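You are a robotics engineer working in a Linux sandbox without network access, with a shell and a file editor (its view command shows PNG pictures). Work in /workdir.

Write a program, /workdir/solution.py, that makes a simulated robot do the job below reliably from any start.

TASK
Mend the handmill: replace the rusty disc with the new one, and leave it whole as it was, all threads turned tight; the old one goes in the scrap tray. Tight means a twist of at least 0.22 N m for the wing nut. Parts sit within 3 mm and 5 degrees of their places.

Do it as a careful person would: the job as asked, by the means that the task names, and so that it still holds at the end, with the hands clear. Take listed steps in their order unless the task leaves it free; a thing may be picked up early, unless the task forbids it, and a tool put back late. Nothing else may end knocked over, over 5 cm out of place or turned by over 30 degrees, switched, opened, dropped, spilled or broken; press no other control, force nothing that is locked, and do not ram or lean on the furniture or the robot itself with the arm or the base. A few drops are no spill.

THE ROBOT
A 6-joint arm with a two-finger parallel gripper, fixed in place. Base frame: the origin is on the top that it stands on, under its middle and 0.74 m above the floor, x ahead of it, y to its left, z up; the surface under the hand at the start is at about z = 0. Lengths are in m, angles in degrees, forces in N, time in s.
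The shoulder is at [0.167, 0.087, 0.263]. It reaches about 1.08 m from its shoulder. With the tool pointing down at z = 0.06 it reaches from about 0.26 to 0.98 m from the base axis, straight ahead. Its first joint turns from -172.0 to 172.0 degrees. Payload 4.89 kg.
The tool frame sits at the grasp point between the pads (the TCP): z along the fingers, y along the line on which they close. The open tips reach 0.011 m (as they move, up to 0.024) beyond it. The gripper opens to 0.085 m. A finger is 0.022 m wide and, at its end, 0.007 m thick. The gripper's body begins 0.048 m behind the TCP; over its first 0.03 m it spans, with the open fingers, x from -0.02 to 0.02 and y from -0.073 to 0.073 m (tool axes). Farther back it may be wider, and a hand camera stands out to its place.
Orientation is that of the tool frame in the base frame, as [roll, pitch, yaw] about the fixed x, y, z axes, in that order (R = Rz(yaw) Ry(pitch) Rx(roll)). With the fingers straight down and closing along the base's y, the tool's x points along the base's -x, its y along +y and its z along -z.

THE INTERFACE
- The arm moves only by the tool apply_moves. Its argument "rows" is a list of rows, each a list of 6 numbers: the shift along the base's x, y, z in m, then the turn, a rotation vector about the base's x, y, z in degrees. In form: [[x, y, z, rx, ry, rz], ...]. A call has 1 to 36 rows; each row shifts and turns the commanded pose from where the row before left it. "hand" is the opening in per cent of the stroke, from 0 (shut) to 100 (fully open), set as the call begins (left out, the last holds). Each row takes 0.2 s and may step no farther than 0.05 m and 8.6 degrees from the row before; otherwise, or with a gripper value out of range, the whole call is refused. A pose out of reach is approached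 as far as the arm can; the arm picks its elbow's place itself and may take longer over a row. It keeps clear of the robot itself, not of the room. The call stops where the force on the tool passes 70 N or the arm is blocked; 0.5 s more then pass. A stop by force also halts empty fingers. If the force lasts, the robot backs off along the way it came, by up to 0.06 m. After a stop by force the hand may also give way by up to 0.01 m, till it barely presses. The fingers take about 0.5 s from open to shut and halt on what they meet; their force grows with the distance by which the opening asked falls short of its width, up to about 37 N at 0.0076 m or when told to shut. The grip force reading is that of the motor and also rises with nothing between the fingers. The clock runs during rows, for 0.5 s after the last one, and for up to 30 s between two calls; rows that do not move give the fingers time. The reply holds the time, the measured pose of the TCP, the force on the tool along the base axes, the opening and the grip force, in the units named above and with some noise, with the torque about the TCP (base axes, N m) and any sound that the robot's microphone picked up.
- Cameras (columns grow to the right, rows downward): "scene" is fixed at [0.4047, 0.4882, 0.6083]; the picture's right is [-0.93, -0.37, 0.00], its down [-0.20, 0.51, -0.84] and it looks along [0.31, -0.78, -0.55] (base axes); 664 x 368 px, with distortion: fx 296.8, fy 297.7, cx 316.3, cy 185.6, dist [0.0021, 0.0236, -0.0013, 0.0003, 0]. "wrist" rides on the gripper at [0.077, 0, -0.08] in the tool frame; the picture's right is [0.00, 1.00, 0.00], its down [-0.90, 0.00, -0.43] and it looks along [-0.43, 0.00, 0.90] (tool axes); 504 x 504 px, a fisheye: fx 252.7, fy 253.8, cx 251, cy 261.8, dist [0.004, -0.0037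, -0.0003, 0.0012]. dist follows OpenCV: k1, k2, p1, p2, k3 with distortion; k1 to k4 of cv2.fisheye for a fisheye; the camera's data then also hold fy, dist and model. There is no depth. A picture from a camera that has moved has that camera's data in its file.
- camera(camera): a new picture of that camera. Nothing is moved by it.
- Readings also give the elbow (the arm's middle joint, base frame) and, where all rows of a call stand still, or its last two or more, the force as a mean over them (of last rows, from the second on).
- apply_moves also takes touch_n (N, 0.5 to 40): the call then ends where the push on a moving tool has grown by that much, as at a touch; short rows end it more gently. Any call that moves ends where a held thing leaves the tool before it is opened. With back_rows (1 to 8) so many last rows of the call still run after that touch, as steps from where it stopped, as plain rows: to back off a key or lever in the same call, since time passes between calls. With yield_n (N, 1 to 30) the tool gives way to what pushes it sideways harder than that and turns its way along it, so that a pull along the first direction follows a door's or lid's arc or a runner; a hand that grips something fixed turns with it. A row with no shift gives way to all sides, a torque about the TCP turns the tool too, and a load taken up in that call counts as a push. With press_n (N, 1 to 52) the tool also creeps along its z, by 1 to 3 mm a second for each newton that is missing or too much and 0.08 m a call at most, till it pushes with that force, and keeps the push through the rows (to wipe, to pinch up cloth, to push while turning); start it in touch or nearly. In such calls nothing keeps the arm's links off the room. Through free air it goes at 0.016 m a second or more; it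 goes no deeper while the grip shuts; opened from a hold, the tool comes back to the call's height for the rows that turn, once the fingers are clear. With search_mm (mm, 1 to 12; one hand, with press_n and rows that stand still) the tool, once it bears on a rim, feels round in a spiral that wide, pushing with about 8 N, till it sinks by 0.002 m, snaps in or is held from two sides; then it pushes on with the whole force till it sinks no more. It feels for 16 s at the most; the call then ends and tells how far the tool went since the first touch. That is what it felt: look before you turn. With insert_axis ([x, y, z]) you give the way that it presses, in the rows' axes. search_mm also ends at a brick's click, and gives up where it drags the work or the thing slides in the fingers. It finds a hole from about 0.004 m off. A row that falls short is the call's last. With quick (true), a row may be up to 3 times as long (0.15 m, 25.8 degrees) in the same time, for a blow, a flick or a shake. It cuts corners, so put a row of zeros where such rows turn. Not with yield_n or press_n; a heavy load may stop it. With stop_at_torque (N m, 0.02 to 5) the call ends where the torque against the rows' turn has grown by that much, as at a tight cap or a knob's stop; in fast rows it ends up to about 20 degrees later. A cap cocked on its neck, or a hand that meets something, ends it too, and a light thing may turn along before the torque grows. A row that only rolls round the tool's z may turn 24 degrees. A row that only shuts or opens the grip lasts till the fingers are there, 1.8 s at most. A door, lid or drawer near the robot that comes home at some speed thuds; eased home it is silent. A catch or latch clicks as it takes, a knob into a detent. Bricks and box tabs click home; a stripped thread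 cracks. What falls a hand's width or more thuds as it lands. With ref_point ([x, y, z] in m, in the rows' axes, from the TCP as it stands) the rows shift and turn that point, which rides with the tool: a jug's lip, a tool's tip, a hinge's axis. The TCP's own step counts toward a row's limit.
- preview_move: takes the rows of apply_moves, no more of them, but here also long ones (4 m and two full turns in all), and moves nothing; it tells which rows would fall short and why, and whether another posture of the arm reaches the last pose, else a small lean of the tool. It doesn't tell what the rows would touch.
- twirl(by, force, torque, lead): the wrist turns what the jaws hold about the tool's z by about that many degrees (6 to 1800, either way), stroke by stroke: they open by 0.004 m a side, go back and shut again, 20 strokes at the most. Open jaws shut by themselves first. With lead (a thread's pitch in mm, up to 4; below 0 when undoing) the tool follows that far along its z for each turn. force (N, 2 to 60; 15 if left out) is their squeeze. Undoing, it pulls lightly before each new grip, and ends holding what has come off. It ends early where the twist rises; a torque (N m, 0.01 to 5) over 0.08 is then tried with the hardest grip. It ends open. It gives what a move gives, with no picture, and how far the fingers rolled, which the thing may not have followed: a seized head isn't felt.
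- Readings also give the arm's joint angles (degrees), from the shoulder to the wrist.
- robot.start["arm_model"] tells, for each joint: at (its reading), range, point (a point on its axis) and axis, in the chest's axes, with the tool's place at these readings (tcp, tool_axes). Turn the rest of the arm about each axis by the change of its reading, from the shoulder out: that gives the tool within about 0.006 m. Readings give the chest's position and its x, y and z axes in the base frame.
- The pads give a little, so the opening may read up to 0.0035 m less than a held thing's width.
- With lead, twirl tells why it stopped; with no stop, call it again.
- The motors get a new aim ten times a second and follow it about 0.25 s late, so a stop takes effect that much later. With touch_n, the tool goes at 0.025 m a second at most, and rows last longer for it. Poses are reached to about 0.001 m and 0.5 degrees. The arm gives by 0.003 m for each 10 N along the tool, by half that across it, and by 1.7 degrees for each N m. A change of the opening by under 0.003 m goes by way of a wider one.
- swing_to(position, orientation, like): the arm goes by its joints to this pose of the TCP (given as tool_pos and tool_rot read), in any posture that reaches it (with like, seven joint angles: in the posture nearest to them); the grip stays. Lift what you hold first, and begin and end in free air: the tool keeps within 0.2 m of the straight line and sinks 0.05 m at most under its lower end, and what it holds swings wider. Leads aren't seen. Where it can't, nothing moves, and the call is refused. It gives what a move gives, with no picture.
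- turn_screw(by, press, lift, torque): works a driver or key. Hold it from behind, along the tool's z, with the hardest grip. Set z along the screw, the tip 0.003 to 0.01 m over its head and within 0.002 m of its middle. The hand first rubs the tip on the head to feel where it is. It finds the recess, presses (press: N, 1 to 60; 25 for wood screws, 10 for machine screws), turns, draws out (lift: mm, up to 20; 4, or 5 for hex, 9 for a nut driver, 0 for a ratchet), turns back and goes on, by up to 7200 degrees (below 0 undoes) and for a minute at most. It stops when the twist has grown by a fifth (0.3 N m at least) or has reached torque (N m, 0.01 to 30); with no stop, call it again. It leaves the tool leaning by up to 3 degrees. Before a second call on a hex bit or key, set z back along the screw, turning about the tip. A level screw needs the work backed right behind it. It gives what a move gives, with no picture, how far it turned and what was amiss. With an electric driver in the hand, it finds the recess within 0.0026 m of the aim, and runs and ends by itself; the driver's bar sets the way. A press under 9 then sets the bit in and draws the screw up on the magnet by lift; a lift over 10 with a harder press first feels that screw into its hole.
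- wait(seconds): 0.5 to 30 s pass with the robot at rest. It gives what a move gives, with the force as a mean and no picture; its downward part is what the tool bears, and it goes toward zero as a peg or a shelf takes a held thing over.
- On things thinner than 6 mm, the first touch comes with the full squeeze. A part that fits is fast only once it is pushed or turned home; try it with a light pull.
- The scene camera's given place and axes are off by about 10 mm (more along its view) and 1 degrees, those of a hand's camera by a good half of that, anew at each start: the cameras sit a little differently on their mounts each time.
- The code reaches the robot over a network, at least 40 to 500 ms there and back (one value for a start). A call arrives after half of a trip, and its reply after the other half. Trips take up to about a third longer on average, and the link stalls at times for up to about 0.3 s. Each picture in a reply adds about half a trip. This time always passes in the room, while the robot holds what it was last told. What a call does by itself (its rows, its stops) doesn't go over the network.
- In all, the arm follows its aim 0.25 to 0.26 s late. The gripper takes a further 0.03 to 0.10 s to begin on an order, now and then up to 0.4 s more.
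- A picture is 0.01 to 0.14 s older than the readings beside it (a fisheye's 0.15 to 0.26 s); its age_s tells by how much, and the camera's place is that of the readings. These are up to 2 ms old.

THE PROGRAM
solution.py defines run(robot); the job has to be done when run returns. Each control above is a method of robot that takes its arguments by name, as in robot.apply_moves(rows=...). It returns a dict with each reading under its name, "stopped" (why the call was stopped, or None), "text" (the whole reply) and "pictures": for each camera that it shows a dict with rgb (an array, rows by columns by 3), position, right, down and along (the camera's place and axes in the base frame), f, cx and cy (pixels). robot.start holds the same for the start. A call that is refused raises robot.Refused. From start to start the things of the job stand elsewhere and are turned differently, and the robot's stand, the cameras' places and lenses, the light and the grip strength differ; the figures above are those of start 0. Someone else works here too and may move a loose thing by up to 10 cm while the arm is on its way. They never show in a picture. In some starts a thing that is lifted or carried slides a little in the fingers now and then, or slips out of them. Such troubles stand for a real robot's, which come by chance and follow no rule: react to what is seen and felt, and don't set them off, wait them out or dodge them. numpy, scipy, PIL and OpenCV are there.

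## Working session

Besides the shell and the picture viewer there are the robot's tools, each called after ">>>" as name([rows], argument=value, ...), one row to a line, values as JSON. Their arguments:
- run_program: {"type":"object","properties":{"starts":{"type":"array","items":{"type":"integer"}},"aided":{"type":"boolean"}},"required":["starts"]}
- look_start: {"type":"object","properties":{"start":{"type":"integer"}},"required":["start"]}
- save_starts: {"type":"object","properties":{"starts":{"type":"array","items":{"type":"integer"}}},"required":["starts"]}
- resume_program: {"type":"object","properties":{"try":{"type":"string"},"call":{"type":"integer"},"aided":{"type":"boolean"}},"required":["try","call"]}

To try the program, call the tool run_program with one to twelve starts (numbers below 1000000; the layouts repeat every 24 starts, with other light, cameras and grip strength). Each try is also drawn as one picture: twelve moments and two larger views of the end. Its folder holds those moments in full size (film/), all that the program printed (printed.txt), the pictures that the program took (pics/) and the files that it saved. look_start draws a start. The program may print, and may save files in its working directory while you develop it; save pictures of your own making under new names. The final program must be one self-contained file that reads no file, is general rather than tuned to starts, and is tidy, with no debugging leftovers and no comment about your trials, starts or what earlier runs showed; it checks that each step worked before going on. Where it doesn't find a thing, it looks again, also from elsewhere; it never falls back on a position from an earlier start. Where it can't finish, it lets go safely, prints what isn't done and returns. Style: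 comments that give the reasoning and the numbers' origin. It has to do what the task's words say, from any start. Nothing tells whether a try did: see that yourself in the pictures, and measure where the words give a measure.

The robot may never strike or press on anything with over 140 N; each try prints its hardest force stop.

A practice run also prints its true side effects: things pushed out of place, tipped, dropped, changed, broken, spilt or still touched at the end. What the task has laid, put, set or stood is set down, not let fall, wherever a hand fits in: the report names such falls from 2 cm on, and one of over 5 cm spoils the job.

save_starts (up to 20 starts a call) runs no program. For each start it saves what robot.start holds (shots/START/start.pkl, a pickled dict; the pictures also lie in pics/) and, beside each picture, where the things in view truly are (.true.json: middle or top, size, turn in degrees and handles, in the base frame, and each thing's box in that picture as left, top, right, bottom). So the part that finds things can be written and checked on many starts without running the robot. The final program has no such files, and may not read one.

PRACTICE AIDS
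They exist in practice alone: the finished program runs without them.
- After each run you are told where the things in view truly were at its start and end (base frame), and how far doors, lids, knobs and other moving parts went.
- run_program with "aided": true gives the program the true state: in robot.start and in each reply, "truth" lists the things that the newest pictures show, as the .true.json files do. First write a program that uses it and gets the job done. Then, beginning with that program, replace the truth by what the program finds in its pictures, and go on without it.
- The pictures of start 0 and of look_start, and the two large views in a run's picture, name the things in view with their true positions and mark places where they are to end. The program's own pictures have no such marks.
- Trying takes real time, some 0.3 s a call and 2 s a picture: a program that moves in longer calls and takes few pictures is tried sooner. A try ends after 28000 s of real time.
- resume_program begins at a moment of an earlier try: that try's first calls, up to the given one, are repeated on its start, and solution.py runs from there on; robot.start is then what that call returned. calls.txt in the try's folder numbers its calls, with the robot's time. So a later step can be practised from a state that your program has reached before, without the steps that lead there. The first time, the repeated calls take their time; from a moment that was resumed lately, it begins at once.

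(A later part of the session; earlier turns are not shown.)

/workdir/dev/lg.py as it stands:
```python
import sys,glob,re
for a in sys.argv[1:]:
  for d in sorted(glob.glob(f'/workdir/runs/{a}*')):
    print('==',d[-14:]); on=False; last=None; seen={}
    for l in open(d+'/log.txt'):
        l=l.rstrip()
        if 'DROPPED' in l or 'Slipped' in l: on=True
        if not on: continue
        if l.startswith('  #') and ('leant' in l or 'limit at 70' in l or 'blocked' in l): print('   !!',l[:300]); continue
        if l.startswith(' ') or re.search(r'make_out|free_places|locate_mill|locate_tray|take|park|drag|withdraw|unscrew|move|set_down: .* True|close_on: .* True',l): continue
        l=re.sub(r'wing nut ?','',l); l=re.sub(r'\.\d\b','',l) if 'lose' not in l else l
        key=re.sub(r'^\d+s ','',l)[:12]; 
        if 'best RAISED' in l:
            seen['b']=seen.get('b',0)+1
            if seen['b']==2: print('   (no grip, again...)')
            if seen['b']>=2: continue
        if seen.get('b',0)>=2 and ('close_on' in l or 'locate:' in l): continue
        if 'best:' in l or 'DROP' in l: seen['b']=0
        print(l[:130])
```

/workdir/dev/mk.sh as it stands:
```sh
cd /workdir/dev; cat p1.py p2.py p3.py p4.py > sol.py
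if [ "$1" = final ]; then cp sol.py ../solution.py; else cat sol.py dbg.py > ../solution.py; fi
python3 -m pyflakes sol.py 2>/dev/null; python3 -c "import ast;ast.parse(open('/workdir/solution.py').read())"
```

```bash
cd /workdir; python3 dev/lg.py 076_start13015 076_start13018 076_start13016 | cut -c1-130; cd dev; sh mk.sh final; cmp ../solution.py final_075.py && echo same
```

```text
== 076_start13015
DROPPED stale <498 238 9 y-100 t0>
324s locate: <422 235 10 y-97 t0> err [-1 -0  0] yaw 0 truetilt 0
324s best: <422 235 40 y-37 t180> awk 0.00
332s sits_well: False held <0 0 34 y60 t180> share 0.83 held:err [-2  1 -4] yaw -49 truetilt 0
332s best: <553 85 34 y-80 t180> awk 0.00
348s locate: <554 82 0 y-91 t0> err [-0  0  0. ] yaw -0 truetilt 0
348s best: <554 82 25 y178 t180> awk 0.00
359s sits_well: True held <-0 0 25 y-90 t180> share 0.75 held:err [-1 -0 -0] yaw 0 truetilt 1
359s best: <553 85 25 y170 t180> awk 0.00
373s locate: <405 258 10 y-84 t0> err [-0  0  0] yaw 0 truetilt 0
373s best: <405 258 35 y-174 t180> awk 0.00
380s sits_well: True held <-0 -0 25 y-90 t180> share 0.63 held:err [-0 -0 -0] yaw 0 truetilt 3
380s best: <423 235 35 y-170 t180> awk 0.00
== 076_start13018
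DROPPED stale <562 -137 9 y-140 t0>
311s locate: <660 -176 10 y-136 t0> err [-0 -0  0] yaw 0 truetilt 0
311s best: <660 -176 40 y-76 t180> awk 0.00
319s sits_well: True held <-0 -0 29 y60 t180> share 0.23 held:err [-4 17 -0] yaw -60 truetilt 0
319s best: <688 -159 39 y-80 t180> awk 0.00
330s locate: <691 -177 10 y-79 t0> err [-0  0  0] yaw 0 truetilt 0
330s best: <691 -177 35 y-169 t180> awk 0.00
340s sits_well: True held <0 -0 25 y-90 t180> share 0.70 held:err [-0 -0 -0] yaw 0 truetilt 2
340s best: <688 -158 35 y-170 t180> awk 0.00
352s locate: <618 -225 10 y-137 t0> err [ 1.  -0  0] yaw -0 truetilt 0
352s best: <618 -225 36 y132 t180> awk 0.00
360s sits_well: True held <0 0 25 y-90 t180> share 0.58 held:err [0 0 0] yaw -0 truetilt 2
360s best: <473 -504 25 y110 t180> awk 0.00
== 076_start13016
DROPPED stale <687 -244 7 y-140 t0>
323s locate: <618 -213 10 y-137 t0> err [-0 -0  0] yaw 0 truetilt 0
323s best: <618 -213 35 y-47 t180> awk 0.00
331s sits_well: True held <-0 0 26 y90 t180> share 0.60 held:err [ 0 -0 -2] yaw -0 truetilt 2
331s best: <654 -274 36 y-50 t180> awk 0.00
346s locate: <586 -201 10 y-138 t0> err [-0 -0  0] yaw -0 truetilt 0
346s best: <586 -201 35 y-48 t180> awk 0.00
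355s sits_well: True held <-0 -0 25 y90 t180> share 0.65 held:err [ 0 -0  0. ] yaw -0 truetilt 3
355s best: <684 -184 35 y-50 t180> awk 0.00
same
```

>>> run_program(starts=[15000,15001,15002,15003,15004,15005,15006,15007,15008,15009,15010,15011])

```text
start 15000: the program ran to its end; ended at 835 s after 536 calls; force stops 0; side effects: none; picture: runs/077_start15000/film.png
truly, at the start (base frame, m): handmill body middle [0.326, -0.073, 0.07], turned -172.0 degrees; new disc middle [0.732, 0.078, 0.023], turned 100.0 degrees; mill yoke middle [0.325, -0.064, 0.117], turned -172.0 degrees; wing nut middle [0.388, -0.054, 0.14], turned -172.0 degrees; wing nut middle [0.261, -0.073, 0.14], turned -172.0 degrees; rusty disc middle [0.325, -0.064, 0.099], turned -172.0 degrees; scrap tray top [0.109, -0.283, 0.004], turned -164.0 degrees; mill parts board middle [0.669, 0.076, 0.005], turned -113.0 degrees
truly, at the end (base frame, m): handmill body middle [0.324, -0.073, 0.07], turned -170.0 degrees; new disc middle [0.322, -0.063, 0.099], turned 10.0 degrees; mill yoke middle [0.323, -0.062, 0.117], turned -170.0 degrees; wing nut middle [0.385, -0.052, 0.14], turned -168.0 degrees; wing nut middle [0.259, -0.074, 0.14], turned -7.0 degrees; rusty disc middle [0.114, -0.283, 0.017], turned 30.0 degrees; scrap tray top [0.109, -0.283, 0.004], turned -164.0 degrees; mill leaflet middle [0.314, -0.506, 0.133], turned -136.0 degrees; scrap tray middle [0.109, -0.283, 0.014], turned -164.0 degrees
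The yoke has slipped and is fetched again.
A wing nut is turned tight with 0.51 N m.
A wing nut is turned tight with 0.60 N m.
The mill is mended.

start 15001: the program ran to its end; ended at 761 s after 454 calls; force stops 0; side effects: none; picture: runs/077_start15001/film.png
truly, at the start (base frame, m): handmill body middle [0.446, -0.07, 0.07], turned -76.0 degrees; new disc middle [0.297, 0.171, 0.023], turned 9.0 degrees; mill yoke middle [0.436, -0.072, 0.117], turned -76.0 degrees; wing nut middle [0.421, -0.01, 0.14], turned -76.0 degrees; wing nut middle [0.451, -0.134, 0.14], turned -76.0 degrees; rusty disc middle [0.436, -0.072, 0.099], turned -76.0 degrees; scrap tray top [0.624, -0.293, 0.004], turned -63.0 degrees
truly, at the end (base frame, m): handmill body middle [0.445, -0.069, 0.07], turned -76.0 degrees; new disc middle [0.436, -0.071, 0.099], turned -77.0 degrees; mill yoke middle [0.435, -0.071, 0.117], turned -77.0 degrees; wing nut middle [0.42, -0.009, 0.14], turned -163.0 degrees; wing nut middle [0.451, -0.134, 0.14], turned -176.0 degrees; rusty disc middle [0.624, -0.294, 0.017], turned -60.0 degrees; scrap tray top [0.624, -0.293, 0.004], turned -63.0 degrees; scrap tray middle [0.624, -0.293, 0.014], turned -63.0 degrees; mill leaflet middle [0.794, -0.006, 0.133], turned -45.0 degrees
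A wing nut is turned tight with 0.74 N m.
A wing nut is turned tight with 0.53 N m.
The mill is mended.

start 15002: the program ran to its end; ended at 809 s after 437 calls; force stops 0; side effects: none; picture: runs/077_start15002/film.png
truly, at the start (base frame, m): handmill body middle [0.164, 0.495, 0.07], turned 45.0 degrees; new disc middle [0.041, 0.358, 0.013], turned 9.0 degrees; mill yoke middle [0.171, 0.488, 0.117], turned 45.0 degrees; wing nut middle [0.126, 0.443, 0.14], turned 45.0 degrees; wing nut middle [0.217, 0.533, 0.14], turned 45.0 degrees; rusty disc middle [0.171, 0.488, 0.099], turned 45.0 degrees; scrap tray top [0.333, 0.689, 0.004], turned 18.0 degrees
truly, at the end (base frame, m): handmill body middle [0.164, 0.494, 0.07], turned 45.0 degrees; new disc middle [0.17, 0.487, 0.099], turned -45.0 degrees; mill yoke middle [0.17, 0.486, 0.117], turned 45.0 degrees; wing nut middle [0.125, 0.442, 0.14], turned 105.0 degrees; wing nut middle [0.216, 0.532, 0.14], turned -79.0 degrees; rusty disc middle [0.333, 0.689, 0.017], turned 60.0 degrees; scrap tray top [0.333, 0.689, 0.004], turned 18.0 degrees; scrap tray middle [0.333, 0.689, 0.014], turned 18.0 degrees; mill leaflet middle [0.12, 0.926, 0.133], turned 38.0 degrees
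A wing nut is turned tight with 0.63 N m.
A wing nut is turned tight with 0.70 N m.
The mill is mended.

start 15003: the program ran to its end; ended at 763 s after 440 calls; force stops 0; side effects: none; picture: runs/077_start15003/film.png
truly, at the start (base frame, m): handmill body middle [0.275, -0.312, 0.07], turned -92.0 degrees; new disc middle [0.403, -0.05, 0.023], turned -170.0 degrees; mill yoke middle [0.265, -0.312, 0.117], turned -92.0 degrees; wing nut middle [0.268, -0.248, 0.14], turned -92.0 degrees; wing nut middle [0.262, -0.376, 0.14], turned -92.0 degrees; rusty disc middle [0.265, -0.312, 0.099], turned -92.0 degrees; scrap tray top [0.219, -0.594, 0.004], turned -61.0 degrees; scrap tray middle [0.219, -0.594, 0.014], turned -61.0 degrees
truly, at the end (base frame, m): handmill body middle [0.275, -0.312, 0.07], turned -92.0 degrees; new disc middle [0.265, -0.311, 0.099], turned 88.0 degrees; mill yoke middle [0.265, -0.31, 0.117], turned -92.0 degrees; wing nut middle [0.267, -0.247, 0.14], turned 145.0 degrees; wing nut middle [0.263, -0.375, 0.14], turned 142.0 degrees; rusty disc middle [0.221, -0.593, 0.017], turned -90.0 degrees; scrap tray top [0.219, -0.594, 0.004], turned -61.0 degrees; mill leaflet middle [0.568, -0.525, 0.133], turned -94.0 degrees; scrap tray middle [0.219, -0.594, 0.014], turned -61.0 degrees
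A wing nut is turned tight with 0.66 N m.
A wing nut is turned tight with 0.54 N m.
The mill is mended.

start 15004: the program ran to its end; ended at 779 s after 437 calls; force stops 0; side effects: none; picture: runs/077_start15004/film.png
truly, at the start (base frame, m): handmill body middle [0.406, 0.01, 0.07], turned -43.0 degrees; new disc middle [0.322, 0.319, 0.023], turned 118.0 degrees; mill yoke middle [0.399, 0.003, 0.117], turned -43.0 degrees; wing nut middle [0.352, 0.046, 0.14], turned -43.0 degrees; wing nut middle [0.445, -0.041, 0.14], turned -43.0 degrees; rusty disc middle [0.399, 0.003, 0.099], turned -43.0 degrees; scrap tray top [0.571, -0.211, 0.004], turned -17.0 degrees
truly, at the end (base frame, m): handmill body middle [0.405, 0.01, 0.07], turned -43.0 degrees; new disc middle [0.399, 0.004, 0.099], turned 47.0 degrees; mill yoke middle [0.398, 0.002, 0.117], turned -43.0 degrees; wing nut middle [0.352, 0.047, 0.14], turned -156.0 degrees; wing nut middle [0.445, -0.041, 0.14], turned -164.0 degrees; rusty disc middle [0.57, -0.208, 0.017], turned -60.0 degrees; scrap tray top [0.571, -0.211, 0.004], turned -17.0 degrees; scrap tray middle [0.571, -0.211, 0.014], turned -17.0 degrees; mill leaflet middle [0.823, -0.091, 0.133], turned -43.0 degrees
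A wing nut is turned tight with 0.53 N m.
A wing nut is turned tight with 0.61 N m.
The mill is mended.

start 15005: the program ran to its end; ended at 810 s after 480 calls; force stops 0; side effects: none; picture: runs/077_start15005/film.png
truly, at the start (base frame, m): handmill body middle [0.342, 0.011, 0.07], turned -165.0 degrees; new disc middle [0.558, 0.185, 0.022], turned -28.0 degrees; mill yoke middle [0.339, 0.02, 0.117], turned -165.0 degrees; wing nut middle [0.401, 0.037, 0.14], turned -165.0 degrees; wing nut middle [0.277, 0.004, 0.14], turned -165.0 degrees; rusty disc middle [0.339, 0.02, 0.099], turned -165.0 degrees; scrap tray top [0.214, -0.245, 0.004], turned -144.0 degrees; mill leaflet middle [0.408, -0.38, 0.133], turned -133.0 degrees; scrap tray middle [0.214, -0.245, 0.014], turned -144.0 degrees
truly, at the end (base frame, m): handmill body middle [0.343, 0.012, 0.07], turned -162.0 degrees; new disc middle [0.34, 0.022, 0.099], turned -72.0 degrees; mill yoke middle [0.34, 0.022, 0.117], turned -162.0 degrees; wing nut middle [0.4, 0.041, 0.14], turned 26.0 degrees; wing nut middle [0.279, 0.002, 0.14], turned 11.0 degrees; rusty disc middle [0.219, -0.241, 0.017], turned 150.0 degrees; scrap tray top [0.214, -0.245, 0.004], turned -144.0 degrees; mill leaflet middle [0.408, -0.38, 0.133], turned -133.0 degrees; scrap tray middle [0.214, -0.245, 0.014], turned -144.0 degrees
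A wing nut is turned tight with 0.53 N m.
A wing nut is turned tight with 0.75 N m.
The mill is mended.

start 15006: the program ran to its end; ended at 999 s after 514 calls; force stops 0; side effects: none; picture: runs/077_start15006/film.png
truly, at the start (base frame, m): handmill body middle [0.307, 0.162, 0.07], turned -127.0 degrees; new disc middle [0.37, 0.434, 0.023], turned 79.0 degrees; mill yoke middle [0.299, 0.168, 0.117], turned -127.0 degrees; wing nut middle [0.337, 0.219, 0.14], turned -127.0 degrees; wing nut middle [0.261, 0.117, 0.14], turned -127.0 degrees; rusty disc middle [0.299, 0.168, 0.099], turned -127.0 degrees; scrap tray top [0.283, -0.161, 0.004], turned -99.0 degrees; mill leaflet middle [0.578, -0.105, 0.133], turned -91.0 degrees
truly, at the end (base frame, m): handmill body middle [0.307, 0.163, 0.07], turned -126.0 degrees; new disc middle [0.299, 0.169, 0.099], turned 54.0 degrees; mill yoke middle [0.298, 0.168, 0.117], turned -126.0 degrees; wing nut middle [0.337, 0.221, 0.14], turned -117.0 degrees; wing nut middle [0.261, 0.117, 0.14], turned -136.0 degrees; rusty disc middle [0.298, -0.165, 0.017], turned 119.0 degrees; scrap tray top [0.283, -0.161, 0.004], turned -99.0 degrees; mill parts board middle [0.229, 0.496, 0.005], turned -97.0 degrees
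A wing nut is turned tight with 0.58 N m.
A wing nut is turned tight with 0.63 N m.
The mill is mended.

start 15007: the program ran to its end; ended at 861 s after 441 calls; force stops 0; side effects: none; picture: runs/077_start15007/film.png
truly, at the start (base frame, m): handmill body middle [0.49, -0.143, 0.07], turned -39.0 degrees; new disc middle [0.429, 0.105, 0.021], turned 102.0 degrees; mill yoke middle [0.484, -0.151, 0.117], turned -39.0 degrees; wing nut middle [0.434, -0.111, 0.14], turned -39.0 degrees; wing nut middle [0.534, -0.191, 0.14], turned -39.0 degrees; rusty disc middle [0.484, -0.151, 0.099], turned -39.0 degrees; scrap tray top [0.714, -0.36, 0.004], turned -65.0 degrees; scrap tray middle [0.714, -0.36, 0.014], turned -65.0 degrees
truly, at the end (base frame, m): handmill body middle [0.49, -0.143, 0.07], turned -39.0 degrees; new disc middle [0.483, -0.15, 0.099], turned 51.0 degrees; mill yoke middle [0.483, -0.152, 0.117], turned -39.0 degrees; wing nut middle [0.434, -0.11, 0.14], turned 2.0 degrees; wing nut middle [0.533, -0.191, 0.14], turned 4.0 degrees; rusty disc middle [0.715, -0.361, 0.017], turned -30.0 degrees; scrap tray top [0.714, -0.36, 0.004], turned -65.0 degrees; mill leaflet middle [0.851, -0.107, 0.133], turned -37.0 degrees; scrap tray middle [0.714, -0.36, 0.014], turned -65.0 degrees
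A wing nut is turned tight with 0.61 N m.
A wing nut is turned tight with 0.52 N m.
The mill is mended.

start 15008: the program ran to its end; ended at 861 s after 475 calls; force stops 0; side effects: none; picture: runs/077_start15008/film.png
truly, at the start (base frame, m): handmill body middle [0.359, -0.212, 0.07], turned 142.0 degrees; new disc middle [0.771, -0.344, 0.023], turned -100.0 degrees; mill yoke middle [0.365, -0.204, 0.117], turned 142.0 degrees; wing nut middle [0.415, -0.244, 0.14], turned 142.0 degrees; wing nut middle [0.314, -0.165, 0.14], turned 142.0 degrees; rusty disc middle [0.365, -0.204, 0.099], turned 142.0 degrees; scrap tray top [0.071, -0.278, 0.004], turned -170.0 degrees
truly, at the end (base frame, m): handmill body middle [0.358, -0.212, 0.07], turned 142.0 degrees; new disc middle [0.365, -0.204, 0.099], turned -129.0 degrees; mill yoke middle [0.365, -0.205, 0.117], turned 142.0 degrees; wing nut middle [0.415, -0.243, 0.14], turned 170.0 degrees; wing nut middle [0.314, -0.165, 0.14], turned -17.0 degrees; rusty disc middle [0.099, -0.289, 0.017], turned -6.0 degrees; scrap tray top [0.071, -0.278, 0.004], turned -170.0 degrees; scrap tray middle [0.071, -0.278, 0.014], turned -170.0 degrees; mill leaflet middle [0.059, -0.55, 0.133], turned 174.0 degrees
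The yoke has slipped and is fetched again.
The rusty disc has slipped and is fetched again.
A wing nut is turned tight with 0.63 N m.
A wing nut is turned tight with 0.64 N m.
The mill is mended.

start 15009: the program ran to its end; ended at 766 s after 439 calls; force stops 0; side effects: none; picture: runs/077_start15009/film.png
truly, at the start (base frame, m): handmill body middle [0.445, -0.071, 0.07], turned -10.0 degrees; new disc middle [0.283, 0.257, 0.023], turned 15.0 degrees; mill yoke middle [0.443, -0.081, 0.117], turned -10.0 degrees; wing nut middle [0.38, -0.069, 0.14], turned -10.0 degrees; wing nut middle [0.506, -0.092, 0.14], turned -10.0 degrees; rusty disc middle [0.443, -0.081, 0.099], turned -10.0 degrees; scrap tray top [0.643, -0.26, 0.004], turned -44.0 degrees
truly, at the end (base frame, m): handmill body middle [0.444, -0.07, 0.07], turned -11.0 degrees; new disc middle [0.442, -0.08, 0.099], turned -100.0 degrees; mill yoke middle [0.442, -0.08, 0.117], turned -11.0 degrees; wing nut middle [0.379, -0.068, 0.14], turned 3.0 degrees; wing nut middle [0.505, -0.092, 0.14], turned -169.0 degrees; rusty disc middle [0.643, -0.26, 0.017], turned -30.0 degrees; scrap tray top [0.643, -0.26, 0.004], turned -44.0 degrees; scrap tray middle [0.643, -0.26, 0.014], turned -44.0 degrees; mill leaflet middle [0.853, -0.066, 0.133], turned -41.0 degrees
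A wing nut is turned tight with 0.57 N m.
A wing nut is turned tight with 0.75 N m.
The mill is mended.

start 15010: the program ran to its end; ended at 747 s after 436 calls; force stops 0; side effects: none; picture: runs/077_start15010/film.png
truly, at the start (base frame, m): handmill body middle [0.371, -0.293, 0.07], turned -158.0 degrees; new disc middle [0.67, -0.317, 0.023], turned 24.0 degrees; mill yoke middle [0.368, -0.283, 0.117], turned -158.0 degrees; wing nut middle [0.427, -0.26, 0.14], turned -158.0 degrees; wing nut middle [0.308, -0.307, 0.14], turned -158.0 degrees; rusty disc middle [0.368, -0.283, 0.099], turned -158.0 degrees; scrap tray top [0.117, -0.284, 0.004], turned -165.0 degrees; mill leaflet middle [0.089, -0.579, 0.133], turned 180.0 degrees; scrap tray middle [0.117, -0.284, 0.014], turned -165.0 degrees
truly, at the end (base frame, m): handmill body middle [0.371, -0.292, 0.07], turned -158.0 degrees; new disc middle [0.367, -0.282, 0.099], turned 22.0 degrees; mill yoke middle [0.367, -0.283, 0.117], turned -158.0 degrees; wing nut middle [0.427, -0.259, 0.14], turned -15.0 degrees; wing nut middle [0.308, -0.306, 0.14], turned 148.0 degrees; rusty disc middle [0.118, -0.284, 0.017], turned 150.0 degrees; scrap tray top [0.117, -0.284, 0.004], turned -165.0 degrees; scrap tray middle [0.117, -0.284, 0.014], turned -165.0 degrees; mill leaflet middle [0.089, -0.579, 0.133], turned 180.0 degrees
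A wing nut is turned tight with 0.65 N m.
A wing nut is turned tight with 0.61 N m.
The mill is mended.

start 15011: the program ran to its end; ended at 735 s after 438 calls; force stops 0; side effects: none; picture: runs/077_start15011/film.png
truly, at the start (base frame, m): handmill body middle [0.41, 0.21, 0.07], turned 27.0 degrees; new disc middle [0.072, 0.412, 0.023], turned -52.0 degrees; mill yoke middle [0.414, 0.201, 0.117], turned 27.0 degrees; wing nut middle [0.357, 0.173, 0.14], turned 27.0 degrees; wing nut middle [0.472, 0.23, 0.14], turned 27.0 degrees; rusty disc middle [0.414, 0.201, 0.099], turned 27.0 degrees; scrap tray top [0.674, 0.231, 0.004], turned 17.0 degrees; mill parts board middle [0.084, 0.36, 0.005], turned -9.0 degrees
truly, at the end (base frame, m): handmill body middle [0.41, 0.21, 0.07], turned 27.0 degrees; new disc middle [0.415, 0.201, 0.099], turned -63.0 degrees; mill yoke middle [0.415, 0.201, 0.117], turned 27.0 degrees; wing nut middle [0.357, 0.173, 0.14], turned 44.0 degrees; wing nut middle [0.471, 0.23, 0.14], turned -127.0 degrees; rusty disc middle [0.675, 0.231, 0.017], turned 30.0 degrees; scrap tray top [0.674, 0.231, 0.004], turned 17.0 degrees; scrap tray middle [0.674, 0.231, 0.014], turned 17.0 degrees; mill leaflet middle [0.709, 0.516, 0.133], turned -10.0 degrees
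A wing nut is turned tight with 0.72 N m.
A wing nut is turned tight with 0.55 N m.
The mill is mended.
```

View /workdir/runs/077_start15008/film.png

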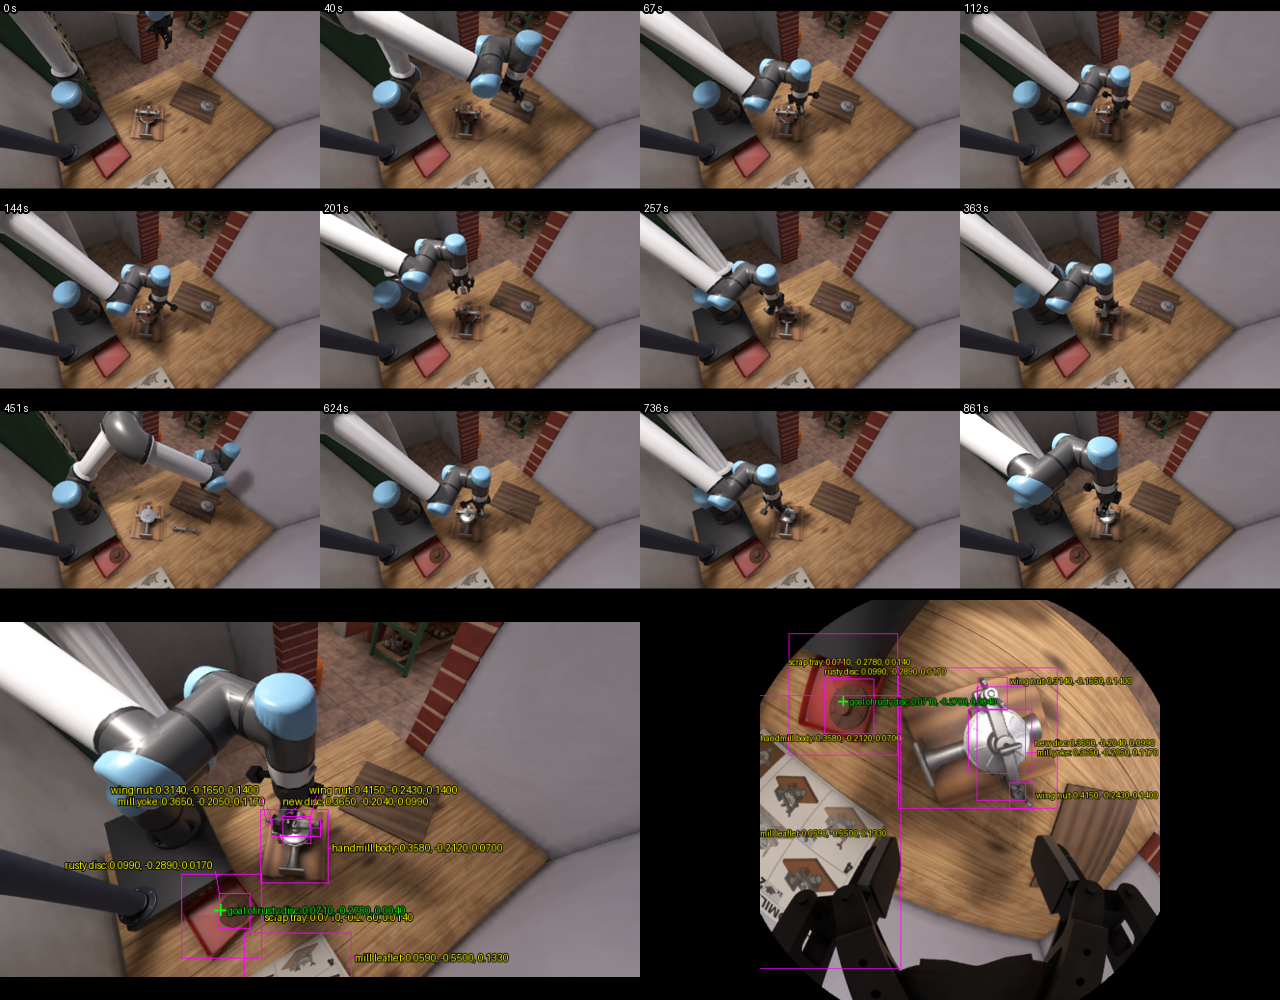

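>>> run_program(starts=[15012,15013,15014,15015,15016,15017,15018,15019,15020,15021,15022,15023])

```text
start 15012: the program ran to its end; ended at 771 s after 441 calls; force stops 0; side effects: none; picture: runs/078_start15012/film.png
truly, at the start (base frame, m): handmill body middle [0.492, -0.132, 0.07], turned -74.0 degrees; new disc middle [0.438, 0.155, 0.023], turned -139.0 degrees; mill yoke middle [0.483, -0.135, 0.117], turned -74.0 degrees; wing nut middle [0.465, -0.074, 0.14], turned -74.0 degrees; wing nut middle [0.5, -0.197, 0.14], turned -74.0 degrees; rusty disc middle [0.483, -0.135, 0.099], turned -74.0 degrees; scrap tray top [0.715, -0.304, 0.004], turned -35.0 degrees; scrap tray middle [0.715, -0.304, 0.014], turned -35.0 degrees
truly, at the end (base frame, m): handmill body middle [0.492, -0.132, 0.07], turned -74.0 degrees; new disc middle [0.483, -0.135, 0.099], turned -163.0 degrees; mill yoke middle [0.482, -0.136, 0.117], turned -74.0 degrees; wing nut middle [0.464, -0.074, 0.14], turned 9.0 degrees; wing nut middle [0.5, -0.196, 0.14], turned -177.0 degrees; rusty disc middle [0.714, -0.306, 0.017], turned -90.0 degrees; scrap tray top [0.715, -0.304, 0.004], turned -35.0 degrees; scrap tray middle [0.715, -0.304, 0.014], turned -35.0 degrees
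A wing nut is turned tight with 0.69 N m.
A wing nut is turned tight with 0.57 N m.
The mill is mended.

start 15013: the program ran to its end; ended at 756 s after 434 calls; force stops 0; side effects: none; picture: runs/078_start15013/film.png
truly, at the start (base frame, m): handmill body middle [0.507, -0.167, 0.07], turned -52.0 degrees; new disc middle [0.504, 0.086, 0.013], turned -136.0 degrees; mill yoke middle [0.499, -0.173, 0.117], turned -52.0 degrees; wing nut middle [0.46, -0.123, 0.14], turned -52.0 degrees; wing nut middle [0.539, -0.224, 0.14], turned -52.0 degrees; rusty disc middle [0.499, -0.173, 0.099], turned -52.0 degrees; scrap tray top [0.658, -0.372, 0.004], turned -31.0 degrees
truly, at the end (base frame, m): handmill body middle [0.507, -0.167, 0.07], turned -52.0 degrees; new disc middle [0.5, -0.173, 0.099], turned 128.0 degrees; mill yoke middle [0.499, -0.173, 0.117], turned -52.0 degrees; wing nut middle [0.459, -0.123, 0.14], turned -175.0 degrees; wing nut middle [0.539, -0.224, 0.14], turned -176.0 degrees; rusty disc middle [0.657, -0.371, 0.017], turned -60.0 degrees; scrap tray top [0.658, -0.372, 0.004], turned -31.0 degrees; scrap tray middle [0.658, -0.372, 0.014], turned -31.0 degrees; mill leaflet middle [0.87, -0.113, 0.133], turned -36.0 degrees
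A wing nut is turned tight with 0.55 N m.
A wing nut is turned tight with 0.52 N m.
The mill is mended.

start 15014: the program ran to its end; ended at 736 s after 450 calls; force stops 0; side effects: none; picture: runs/078_start15014/film.png
truly, at the start (base frame, m): handmill body middle [0.268, -0.346, 0.07], turned -70.0 degrees; new disc middle [0.427, -0.024, 0.023], turned 69.0 degrees; mill yoke middle [0.258, -0.349, 0.117], turned -70.0 degrees; wing nut middle [0.236, -0.289, 0.14], turned -70.0 degrees; wing nut middle [0.28, -0.41, 0.14], turned -70.0 degrees; rusty disc middle [0.258, -0.349, 0.099], turned -70.0 degrees; scrap tray top [0.212, -0.625, 0.004], turned -73.0 degrees
truly, at the end (base frame, m): handmill body middle [0.267, -0.346, 0.07], turned -70.0 degrees; new disc middle [0.258, -0.349, 0.099], turned 20.0 degrees; mill yoke middle [0.258, -0.349, 0.117], turned -70.0 degrees; wing nut middle [0.236, -0.289, 0.14], turned -40.0 degrees; wing nut middle [0.28, -0.409, 0.14], turned 148.0 degrees; rusty disc middle [0.211, -0.626, 0.017], turned -60.0 degrees; scrap tray top [0.212, -0.625, 0.004], turned -73.0 degrees; scrap tray middle [0.212, -0.625, 0.014], turned -73.0 degrees; mill leaflet middle [0.564, -0.628, 0.133], turned -94.0 degrees
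A wing nut is turned tight with 0.52 N m.
A wing nut is turned tight with 0.56 N m.
The mill is mended.

start 15015: the program ran to its end; ended at 860 s after 516 calls; force stops 0; side effects: none; picture: runs/078_start15015/film.png
truly, at the start (base frame, m): handmill body middle [0.349, -0.082, 0.07], turned -135.0 degrees; new disc middle [0.566, -0.002, 0.013], turned 45.0 degrees; mill yoke middle [0.342, -0.075, 0.117], turned -135.0 degrees; wing nut middle [0.387, -0.03, 0.14], turned -135.0 degrees; wing nut middle [0.297, -0.121, 0.14], turned -135.0 degrees; rusty disc middle [0.342, -0.075, 0.099], turned -135.0 degrees; scrap tray top [0.21, -0.269, 0.004], turned -155.0 degrees; mill leaflet middle [0.442, -0.358, 0.133], turned -132.0 degrees; scrap tray middle [0.21, -0.269, 0.014], turned -155.0 degrees
truly, at the end (base frame, m): handmill body middle [0.347, -0.081, 0.07], turned -135.0 degrees; new disc middle [0.341, -0.074, 0.099], turned -45.0 degrees; mill yoke middle [0.34, -0.075, 0.117], turned -135.0 degrees; wing nut middle [0.386, -0.029, 0.14], turned 10.0 degrees; wing nut middle [0.295, -0.119, 0.14], turned -13.0 degrees; rusty disc middle [0.21, -0.27, 0.017], turned 174.0 degrees; scrap tray top [0.21, -0.269, 0.004], turned -155.0 degrees; mill leaflet middle [0.442, -0.358, 0.133], turned -132.0 degrees; mill parts board middle [0.633, 0.273, 0.005], turned -150.0 degrees
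A wing nut is turned tight with 0.58 N m.
A wing nut is turned tight with 0.54 N m.
The mill is mended.

start 15016: the program ran to its end; ended at 966 s after 468 calls; force stops 0; side effects: none; picture: runs/078_start15016/film.png
truly, at the start (base frame, m): handmill body middle [0.143, 0.537, 0.07], turned 47.0 degrees; new disc middle [0.029, 0.409, 0.018], turned 36.0 degrees; mill yoke middle [0.15, 0.53, 0.117], turned 47.0 degrees; wing nut middle [0.107, 0.483, 0.14], turned 47.0 degrees; wing nut middle [0.194, 0.577, 0.14], turned 47.0 degrees; rusty disc middle [0.15, 0.53, 0.099], turned 47.0 degrees; scrap tray top [0.355, 0.678, 0.004], turned 55.0 degrees
truly, at the end (base frame, m): handmill body middle [0.142, 0.536, 0.07], turned 47.0 degrees; new disc middle [0.15, 0.529, 0.099], turned 47.0 degrees; mill yoke middle [0.151, 0.53, 0.117], turned 47.0 degrees; wing nut middle [0.106, 0.482, 0.14], turned 106.0 degrees; wing nut middle [0.193, 0.576, 0.14], turned -74.0 degrees; rusty disc middle [0.355, 0.678, 0.017], turned 59.0 degrees; scrap tray top [0.355, 0.678, 0.004], turned 55.0 degrees; scrap tray middle [0.355, 0.678, 0.014], turned 55.0 degrees; mill leaflet middle [0.152, 0.909, 0.133], turned 42.0 degrees
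A wing nut is turned tight with 0.55 N m.
A wing nut is turned tight with 0.57 N m.
The mill is mended.

start 15017: the program ran to its end; ended at 813 s after 453 calls; force stops 0; side effects: none; picture: runs/078_start15017/film.png
truly, at the start (base frame, m): handmill body middle [0.375, -0.296, 0.07], turned 171.0 degrees; new disc middle [0.663, -0.384, 0.023], turned -149.0 degrees; mill yoke middle [0.376, -0.286, 0.117], turned 171.0 degrees; wing nut middle [0.439, -0.296, 0.14], turned 171.0 degrees; wing nut middle [0.313, -0.275, 0.14], turned 171.0 degrees; rusty disc middle [0.376, -0.286, 0.099], turned 171.0 degrees; scrap tray top [0.12, -0.267, 0.004], turned 159.0 degrees; scrap tray middle [0.12, -0.267, 0.014], turned 159.0 degrees; mill parts board middle [0.706, -0.254, 0.005], turned -169.0 degrees
truly, at the end (base frame, m): handmill body middle [0.374, -0.295, 0.07], turned 170.0 degrees; new disc middle [0.376, -0.285, 0.099], turned 171.0 degrees; mill yoke middle [0.377, -0.286, 0.117], turned 171.0 degrees; wing nut middle [0.439, -0.296, 0.14], turned -15.0 degrees; wing nut middle [0.313, -0.274, 0.14], turned -30.0 degrees; rusty disc middle [0.141, -0.29, 0.017], turned 90.0 degrees; scrap tray top [0.12, -0.267, 0.004], turned 159.0 degrees; mill leaflet middle [0.156, -0.571, 0.133], turned 176.0 degrees; scrap tray middle [0.12, -0.267, 0.014], turned 159.0 degrees
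A wing nut is turned tight with 0.57 N m.
A wing nut is turned tight with 0.61 N m.
The mill is mended.

start 15018: the program ran to its end; ended at 888 s after 470 calls; force stops 0; side effects: none; picture: runs/078_start15018/film.png
truly, at the start (base frame, m): handmill body middle [0.425, -0.317, 0.07], turned 180.0 degrees; new disc middle [0.669, -0.339, 0.023], turned 36.0 degrees; mill yoke middle [0.425, -0.307, 0.117], turned 180.0 degrees; wing nut middle [0.489, -0.307, 0.14], turned 180.0 degrees; wing nut middle [0.361, -0.307, 0.14], turned 180.0 degrees; rusty disc middle [0.425, -0.307, 0.099], turned 180.0 degrees; scrap tray top [0.147, -0.286, 0.004], turned -145.0 degrees; mill leaflet middle [0.048, -0.555, 0.133], turned 172.0 degrees; scrap tray middle [0.147, -0.286, 0.014], turned -145.0 degrees
truly, at the end (base frame, m): handmill body middle [0.425, -0.316, 0.07], turned 180.0 degrees; new disc middle [0.425, -0.307, 0.099], turned 0.0 degrees; mill yoke middle [0.424, -0.307, 0.117], turned 180.0 degrees; wing nut middle [0.489, -0.307, 0.14], turned 168.0 degrees; wing nut middle [0.361, -0.306, 0.14], turned -25.0 degrees; rusty disc middle [0.149, -0.286, 0.017], turned 90.0 degrees; scrap tray top [0.147, -0.286, 0.004], turned -145.0 degrees; scrap tray middle [0.147, -0.286, 0.014], turned -145.0 degrees; mill leaflet middle [0.048, -0.555, 0.133], turned 172.0 degrees
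A wing nut is turned tight with 0.67 N m.
A wing nut is turned tight with 0.72 N m.
The mill is mended.

start 15019: the program ran to its end; ended at 773 s after 438 calls; force stops 0; side effects: none; picture: runs/078_start15019/film.png
truly, at the start (base frame, m): handmill body middle [0.377, -0.199, 0.07], turned 166.0 degrees; new disc middle [0.647, -0.35, 0.023], turned 99.0 degrees; mill yoke middle [0.38, -0.19, 0.117], turned 166.0 degrees; wing nut middle [0.442, -0.206, 0.14], turned 166.0 degrees; wing nut middle [0.318, -0.174, 0.14], turned 166.0 degrees; rusty disc middle [0.38, -0.19, 0.099], turned 166.0 degrees; scrap tray top [0.126, -0.281, 0.004], turned 175.0 degrees; mill leaflet middle [0.07, -0.538, 0.133], turned 164.0 degrees; scrap tray middle [0.126, -0.281, 0.014], turned 175.0 degrees
truly, at the end (base frame, m): handmill body middle [0.377, -0.199, 0.07], turned 165.0 degrees; new disc middle [0.379, -0.188, 0.099], turned 76.0 degrees; mill yoke middle [0.38, -0.189, 0.117], turned 166.0 degrees; wing nut middle [0.441, -0.205, 0.14], turned 174.0 degrees; wing nut middle [0.317, -0.173, 0.14], turned -20.0 degrees; rusty disc middle [0.124, -0.285, 0.017], turned 90.0 degrees; scrap tray top [0.126, -0.281, 0.004], turned 175.0 degrees; scrap tray middle [0.126, -0.281, 0.014], turned 175.0 degrees; mill leaflet middle [0.07, -0.538, 0.133], turned 164.0 degrees
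A wing nut is turned tight with 0.54 N m.
A wing nut is turned tight with 0.66 N m.
The mill is mended.

start 15020: the program ran to its end; ended at 750 s after 438 calls; force stops 0; side effects: none; picture: runs/078_start15020/film.png
truly, at the start (base frame, m): handmill body middle [0.39, -0.191, 0.07], turned -177.0 degrees; new disc middle [0.611, -0.199, 0.023], turned 10.0 degrees; mill yoke middle [0.389, -0.181, 0.117], turned -177.0 degrees; wing nut middle [0.453, -0.178, 0.14], turned -177.0 degrees; wing nut middle [0.325, -0.184, 0.14], turned -177.0 degrees; rusty disc middle [0.389, -0.181, 0.099], turned -177.0 degrees; scrap tray top [0.159, -0.302, 0.004], turned -162.0 degrees; mill parts board middle [0.684, -0.216, 0.005], turned -177.0 degrees
truly, at the end (base frame, m): handmill body middle [0.389, -0.191, 0.07], turned -177.0 degrees; new disc middle [0.388, -0.181, 0.099], turned 3.0 degrees; mill yoke middle [0.389, -0.182, 0.117], turned -177.0 degrees; wing nut middle [0.453, -0.178, 0.14], turned -4.0 degrees; wing nut middle [0.325, -0.184, 0.14], turned -18.0 degrees; rusty disc middle [0.16, -0.303, 0.017], turned 150.0 degrees; scrap tray top [0.159, -0.302, 0.004], turned -162.0 degrees; scrap tray middle [0.159, -0.302, 0.014], turned -162.0 degrees; mill leaflet middle [0.129, -0.532, 0.133], turned -175.0 degrees
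A wing nut is turned tight with 0.52 N m.
A wing nut is turned tight with 0.65 N m.
The mill is mended.

start 15021: the program ran to its end; ended at 827 s after 441 calls; force stops 0; side effects: none; picture: runs/078_start15021/film.png
truly, at the start (base frame, m): handmill body middle [0.478, -0.142, 0.07], turned -80.0 degrees; new disc middle [0.437, 0.183, 0.023], turned 99.0 degrees; mill yoke middle [0.468, -0.144, 0.117], turned -80.0 degrees; wing nut middle [0.457, -0.081, 0.14], turned -80.0 degrees; wing nut middle [0.479, -0.207, 0.14], turned -80.0 degrees; rusty disc middle [0.468, -0.144, 0.099], turned -80.0 degrees; scrap tray top [0.722, -0.327, 0.004], turned -52.0 degrees; scrap tray middle [0.722, -0.327, 0.014], turned -52.0 degrees
truly, at the end (base frame, m): handmill body middle [0.477, -0.142, 0.07], turned -80.0 degrees; new disc middle [0.468, -0.144, 0.099], turned 100.0 degrees; mill yoke middle [0.468, -0.145, 0.117], turned -80.0 degrees; wing nut middle [0.456, -0.081, 0.14], turned -172.0 degrees; wing nut middle [0.479, -0.207, 0.14], turned 177.0 degrees; rusty disc middle [0.721, -0.327, 0.017], turned -60.0 degrees; scrap tray top [0.722, -0.327, 0.004], turned -52.0 degrees; scrap tray middle [0.722, -0.327, 0.014], turned -52.0 degrees
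A wing nut is turned tight with 0.57 N m.
A wing nut is turned tight with 0.71 N m.
The mill is mended.

start 15022: the program ran to its end; ended at 897 s after 447 calls; force stops 0; side effects: none; picture: runs/078_start15022/film.png
truly, at the start (base frame, m): handmill body middle [0.327, -0.312, 0.07], turned 165.0 degrees; new disc middle [0.672, -0.25, 0.023], turned -137.0 degrees; mill yoke middle [0.33, -0.302, 0.117], turned 165.0 degrees; wing nut middle [0.392, -0.319, 0.14], turned 165.0 degrees; wing nut middle [0.268, -0.286, 0.14], turned 165.0 degrees; rusty disc middle [0.33, -0.302, 0.099], turned 165.0 degrees; scrap tray top [0.085, -0.289, 0.004], turned 171.0 degrees
truly, at the end (base frame, m): handmill body middle [0.327, -0.311, 0.07], turned 164.0 degrees; new disc middle [0.33, -0.301, 0.099], turned 164.0 degrees; mill yoke middle [0.33, -0.302, 0.117], turned 164.0 degrees; wing nut middle [0.391, -0.318, 0.14], turned 157.0 degrees; wing nut middle [0.268, -0.284, 0.14], turned -38.0 degrees; rusty disc middle [0.111, -0.296, 0.017], turned 90.0 degrees; scrap tray top [0.085, -0.289, 0.004], turned 171.0 degrees; scrap tray middle [0.085, -0.289, 0.014], turned 171.0 degrees; mill leaflet middle [0.083, -0.575, 0.133], turned 178.0 degrees
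A wing nut is turned tight with 0.67 N m.
A wing nut is turned tight with 0.73 N m.
The mill is mended.

start 15023: the program ran to its end; ended at 813 s after 434 calls; force stops 0; side effects: none; picture: runs/078_start15023/film.png
truly, at the start (base frame, m): handmill body middle [0.361, -0.265, 0.07], turned -162.0 degrees; new disc middle [0.696, -0.359, 0.023], turned -85.0 degrees; mill yoke middle [0.358, -0.255, 0.117], turned -162.0 degrees; wing nut middle [0.419, -0.235, 0.14], turned -162.0 degrees; wing nut middle [0.297, -0.275, 0.14], turned -162.0 degrees; rusty disc middle [0.358, -0.255, 0.099], turned -162.0 degrees; scrap tray top [0.116, -0.286, 0.004], turned 177.0 degrees; mill leaflet middle [0.161, -0.55, 0.133], turned 179.0 degrees; scrap tray middle [0.116, -0.286, 0.014], turned 177.0 degrees
truly, at the end (base frame, m): handmill body middle [0.36, -0.264, 0.07], turned -162.0 degrees; new disc middle [0.357, -0.254, 0.099], turned -72.0 degrees; mill yoke middle [0.357, -0.255, 0.117], turned -162.0 degrees; wing nut middle [0.418, -0.235, 0.14], turned -11.0 degrees; wing nut middle [0.296, -0.274, 0.14], turned 150.0 degrees; rusty disc middle [0.117, -0.288, 0.017], turned 90.0 degrees; scrap tray top [0.116, -0.286, 0.004], turned 177.0 degrees; mill leaflet middle [0.161, -0.55, 0.133], turned 179.0 degrees; scrap tray middle [0.116, -0.286, 0.014], turned 177.0 degrees
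A wing nut is turned tight with 0.70 N m.
A wing nut is turned tight with 0.54 N m.
The mill is mended.
```

```bash
cd /workdir && cmp solution.py dev/final_075.py && echo "identical to tested build" && python3 -m py_compile solution.py && echo "compiles" && wc -l solution.py && grep -nE "truth|open\(|pickle|imwrite|np\.load|np\.save" solution.py; ls -d */ | tail -20
```

```text
identical to tested build
compiles
1603 solution.py
725:    def open(self, gap, rows=()):
996:        self.arm.open(STROKE)
1166:        self.arm.open(width + 0.016)
1300:        self.arm.open(part.width + 0.018)
1358:            arm.open(0.056, [[*(point - arm.aim.t), 0, 0, 0]] + roll_rows(roll - arm.roll(arm.aim)))
1576:        arm.open(min(arm.gap + 0.016, STROKE))
__pycache__/
dev/
pics/
runs/
shots/
start0/
```

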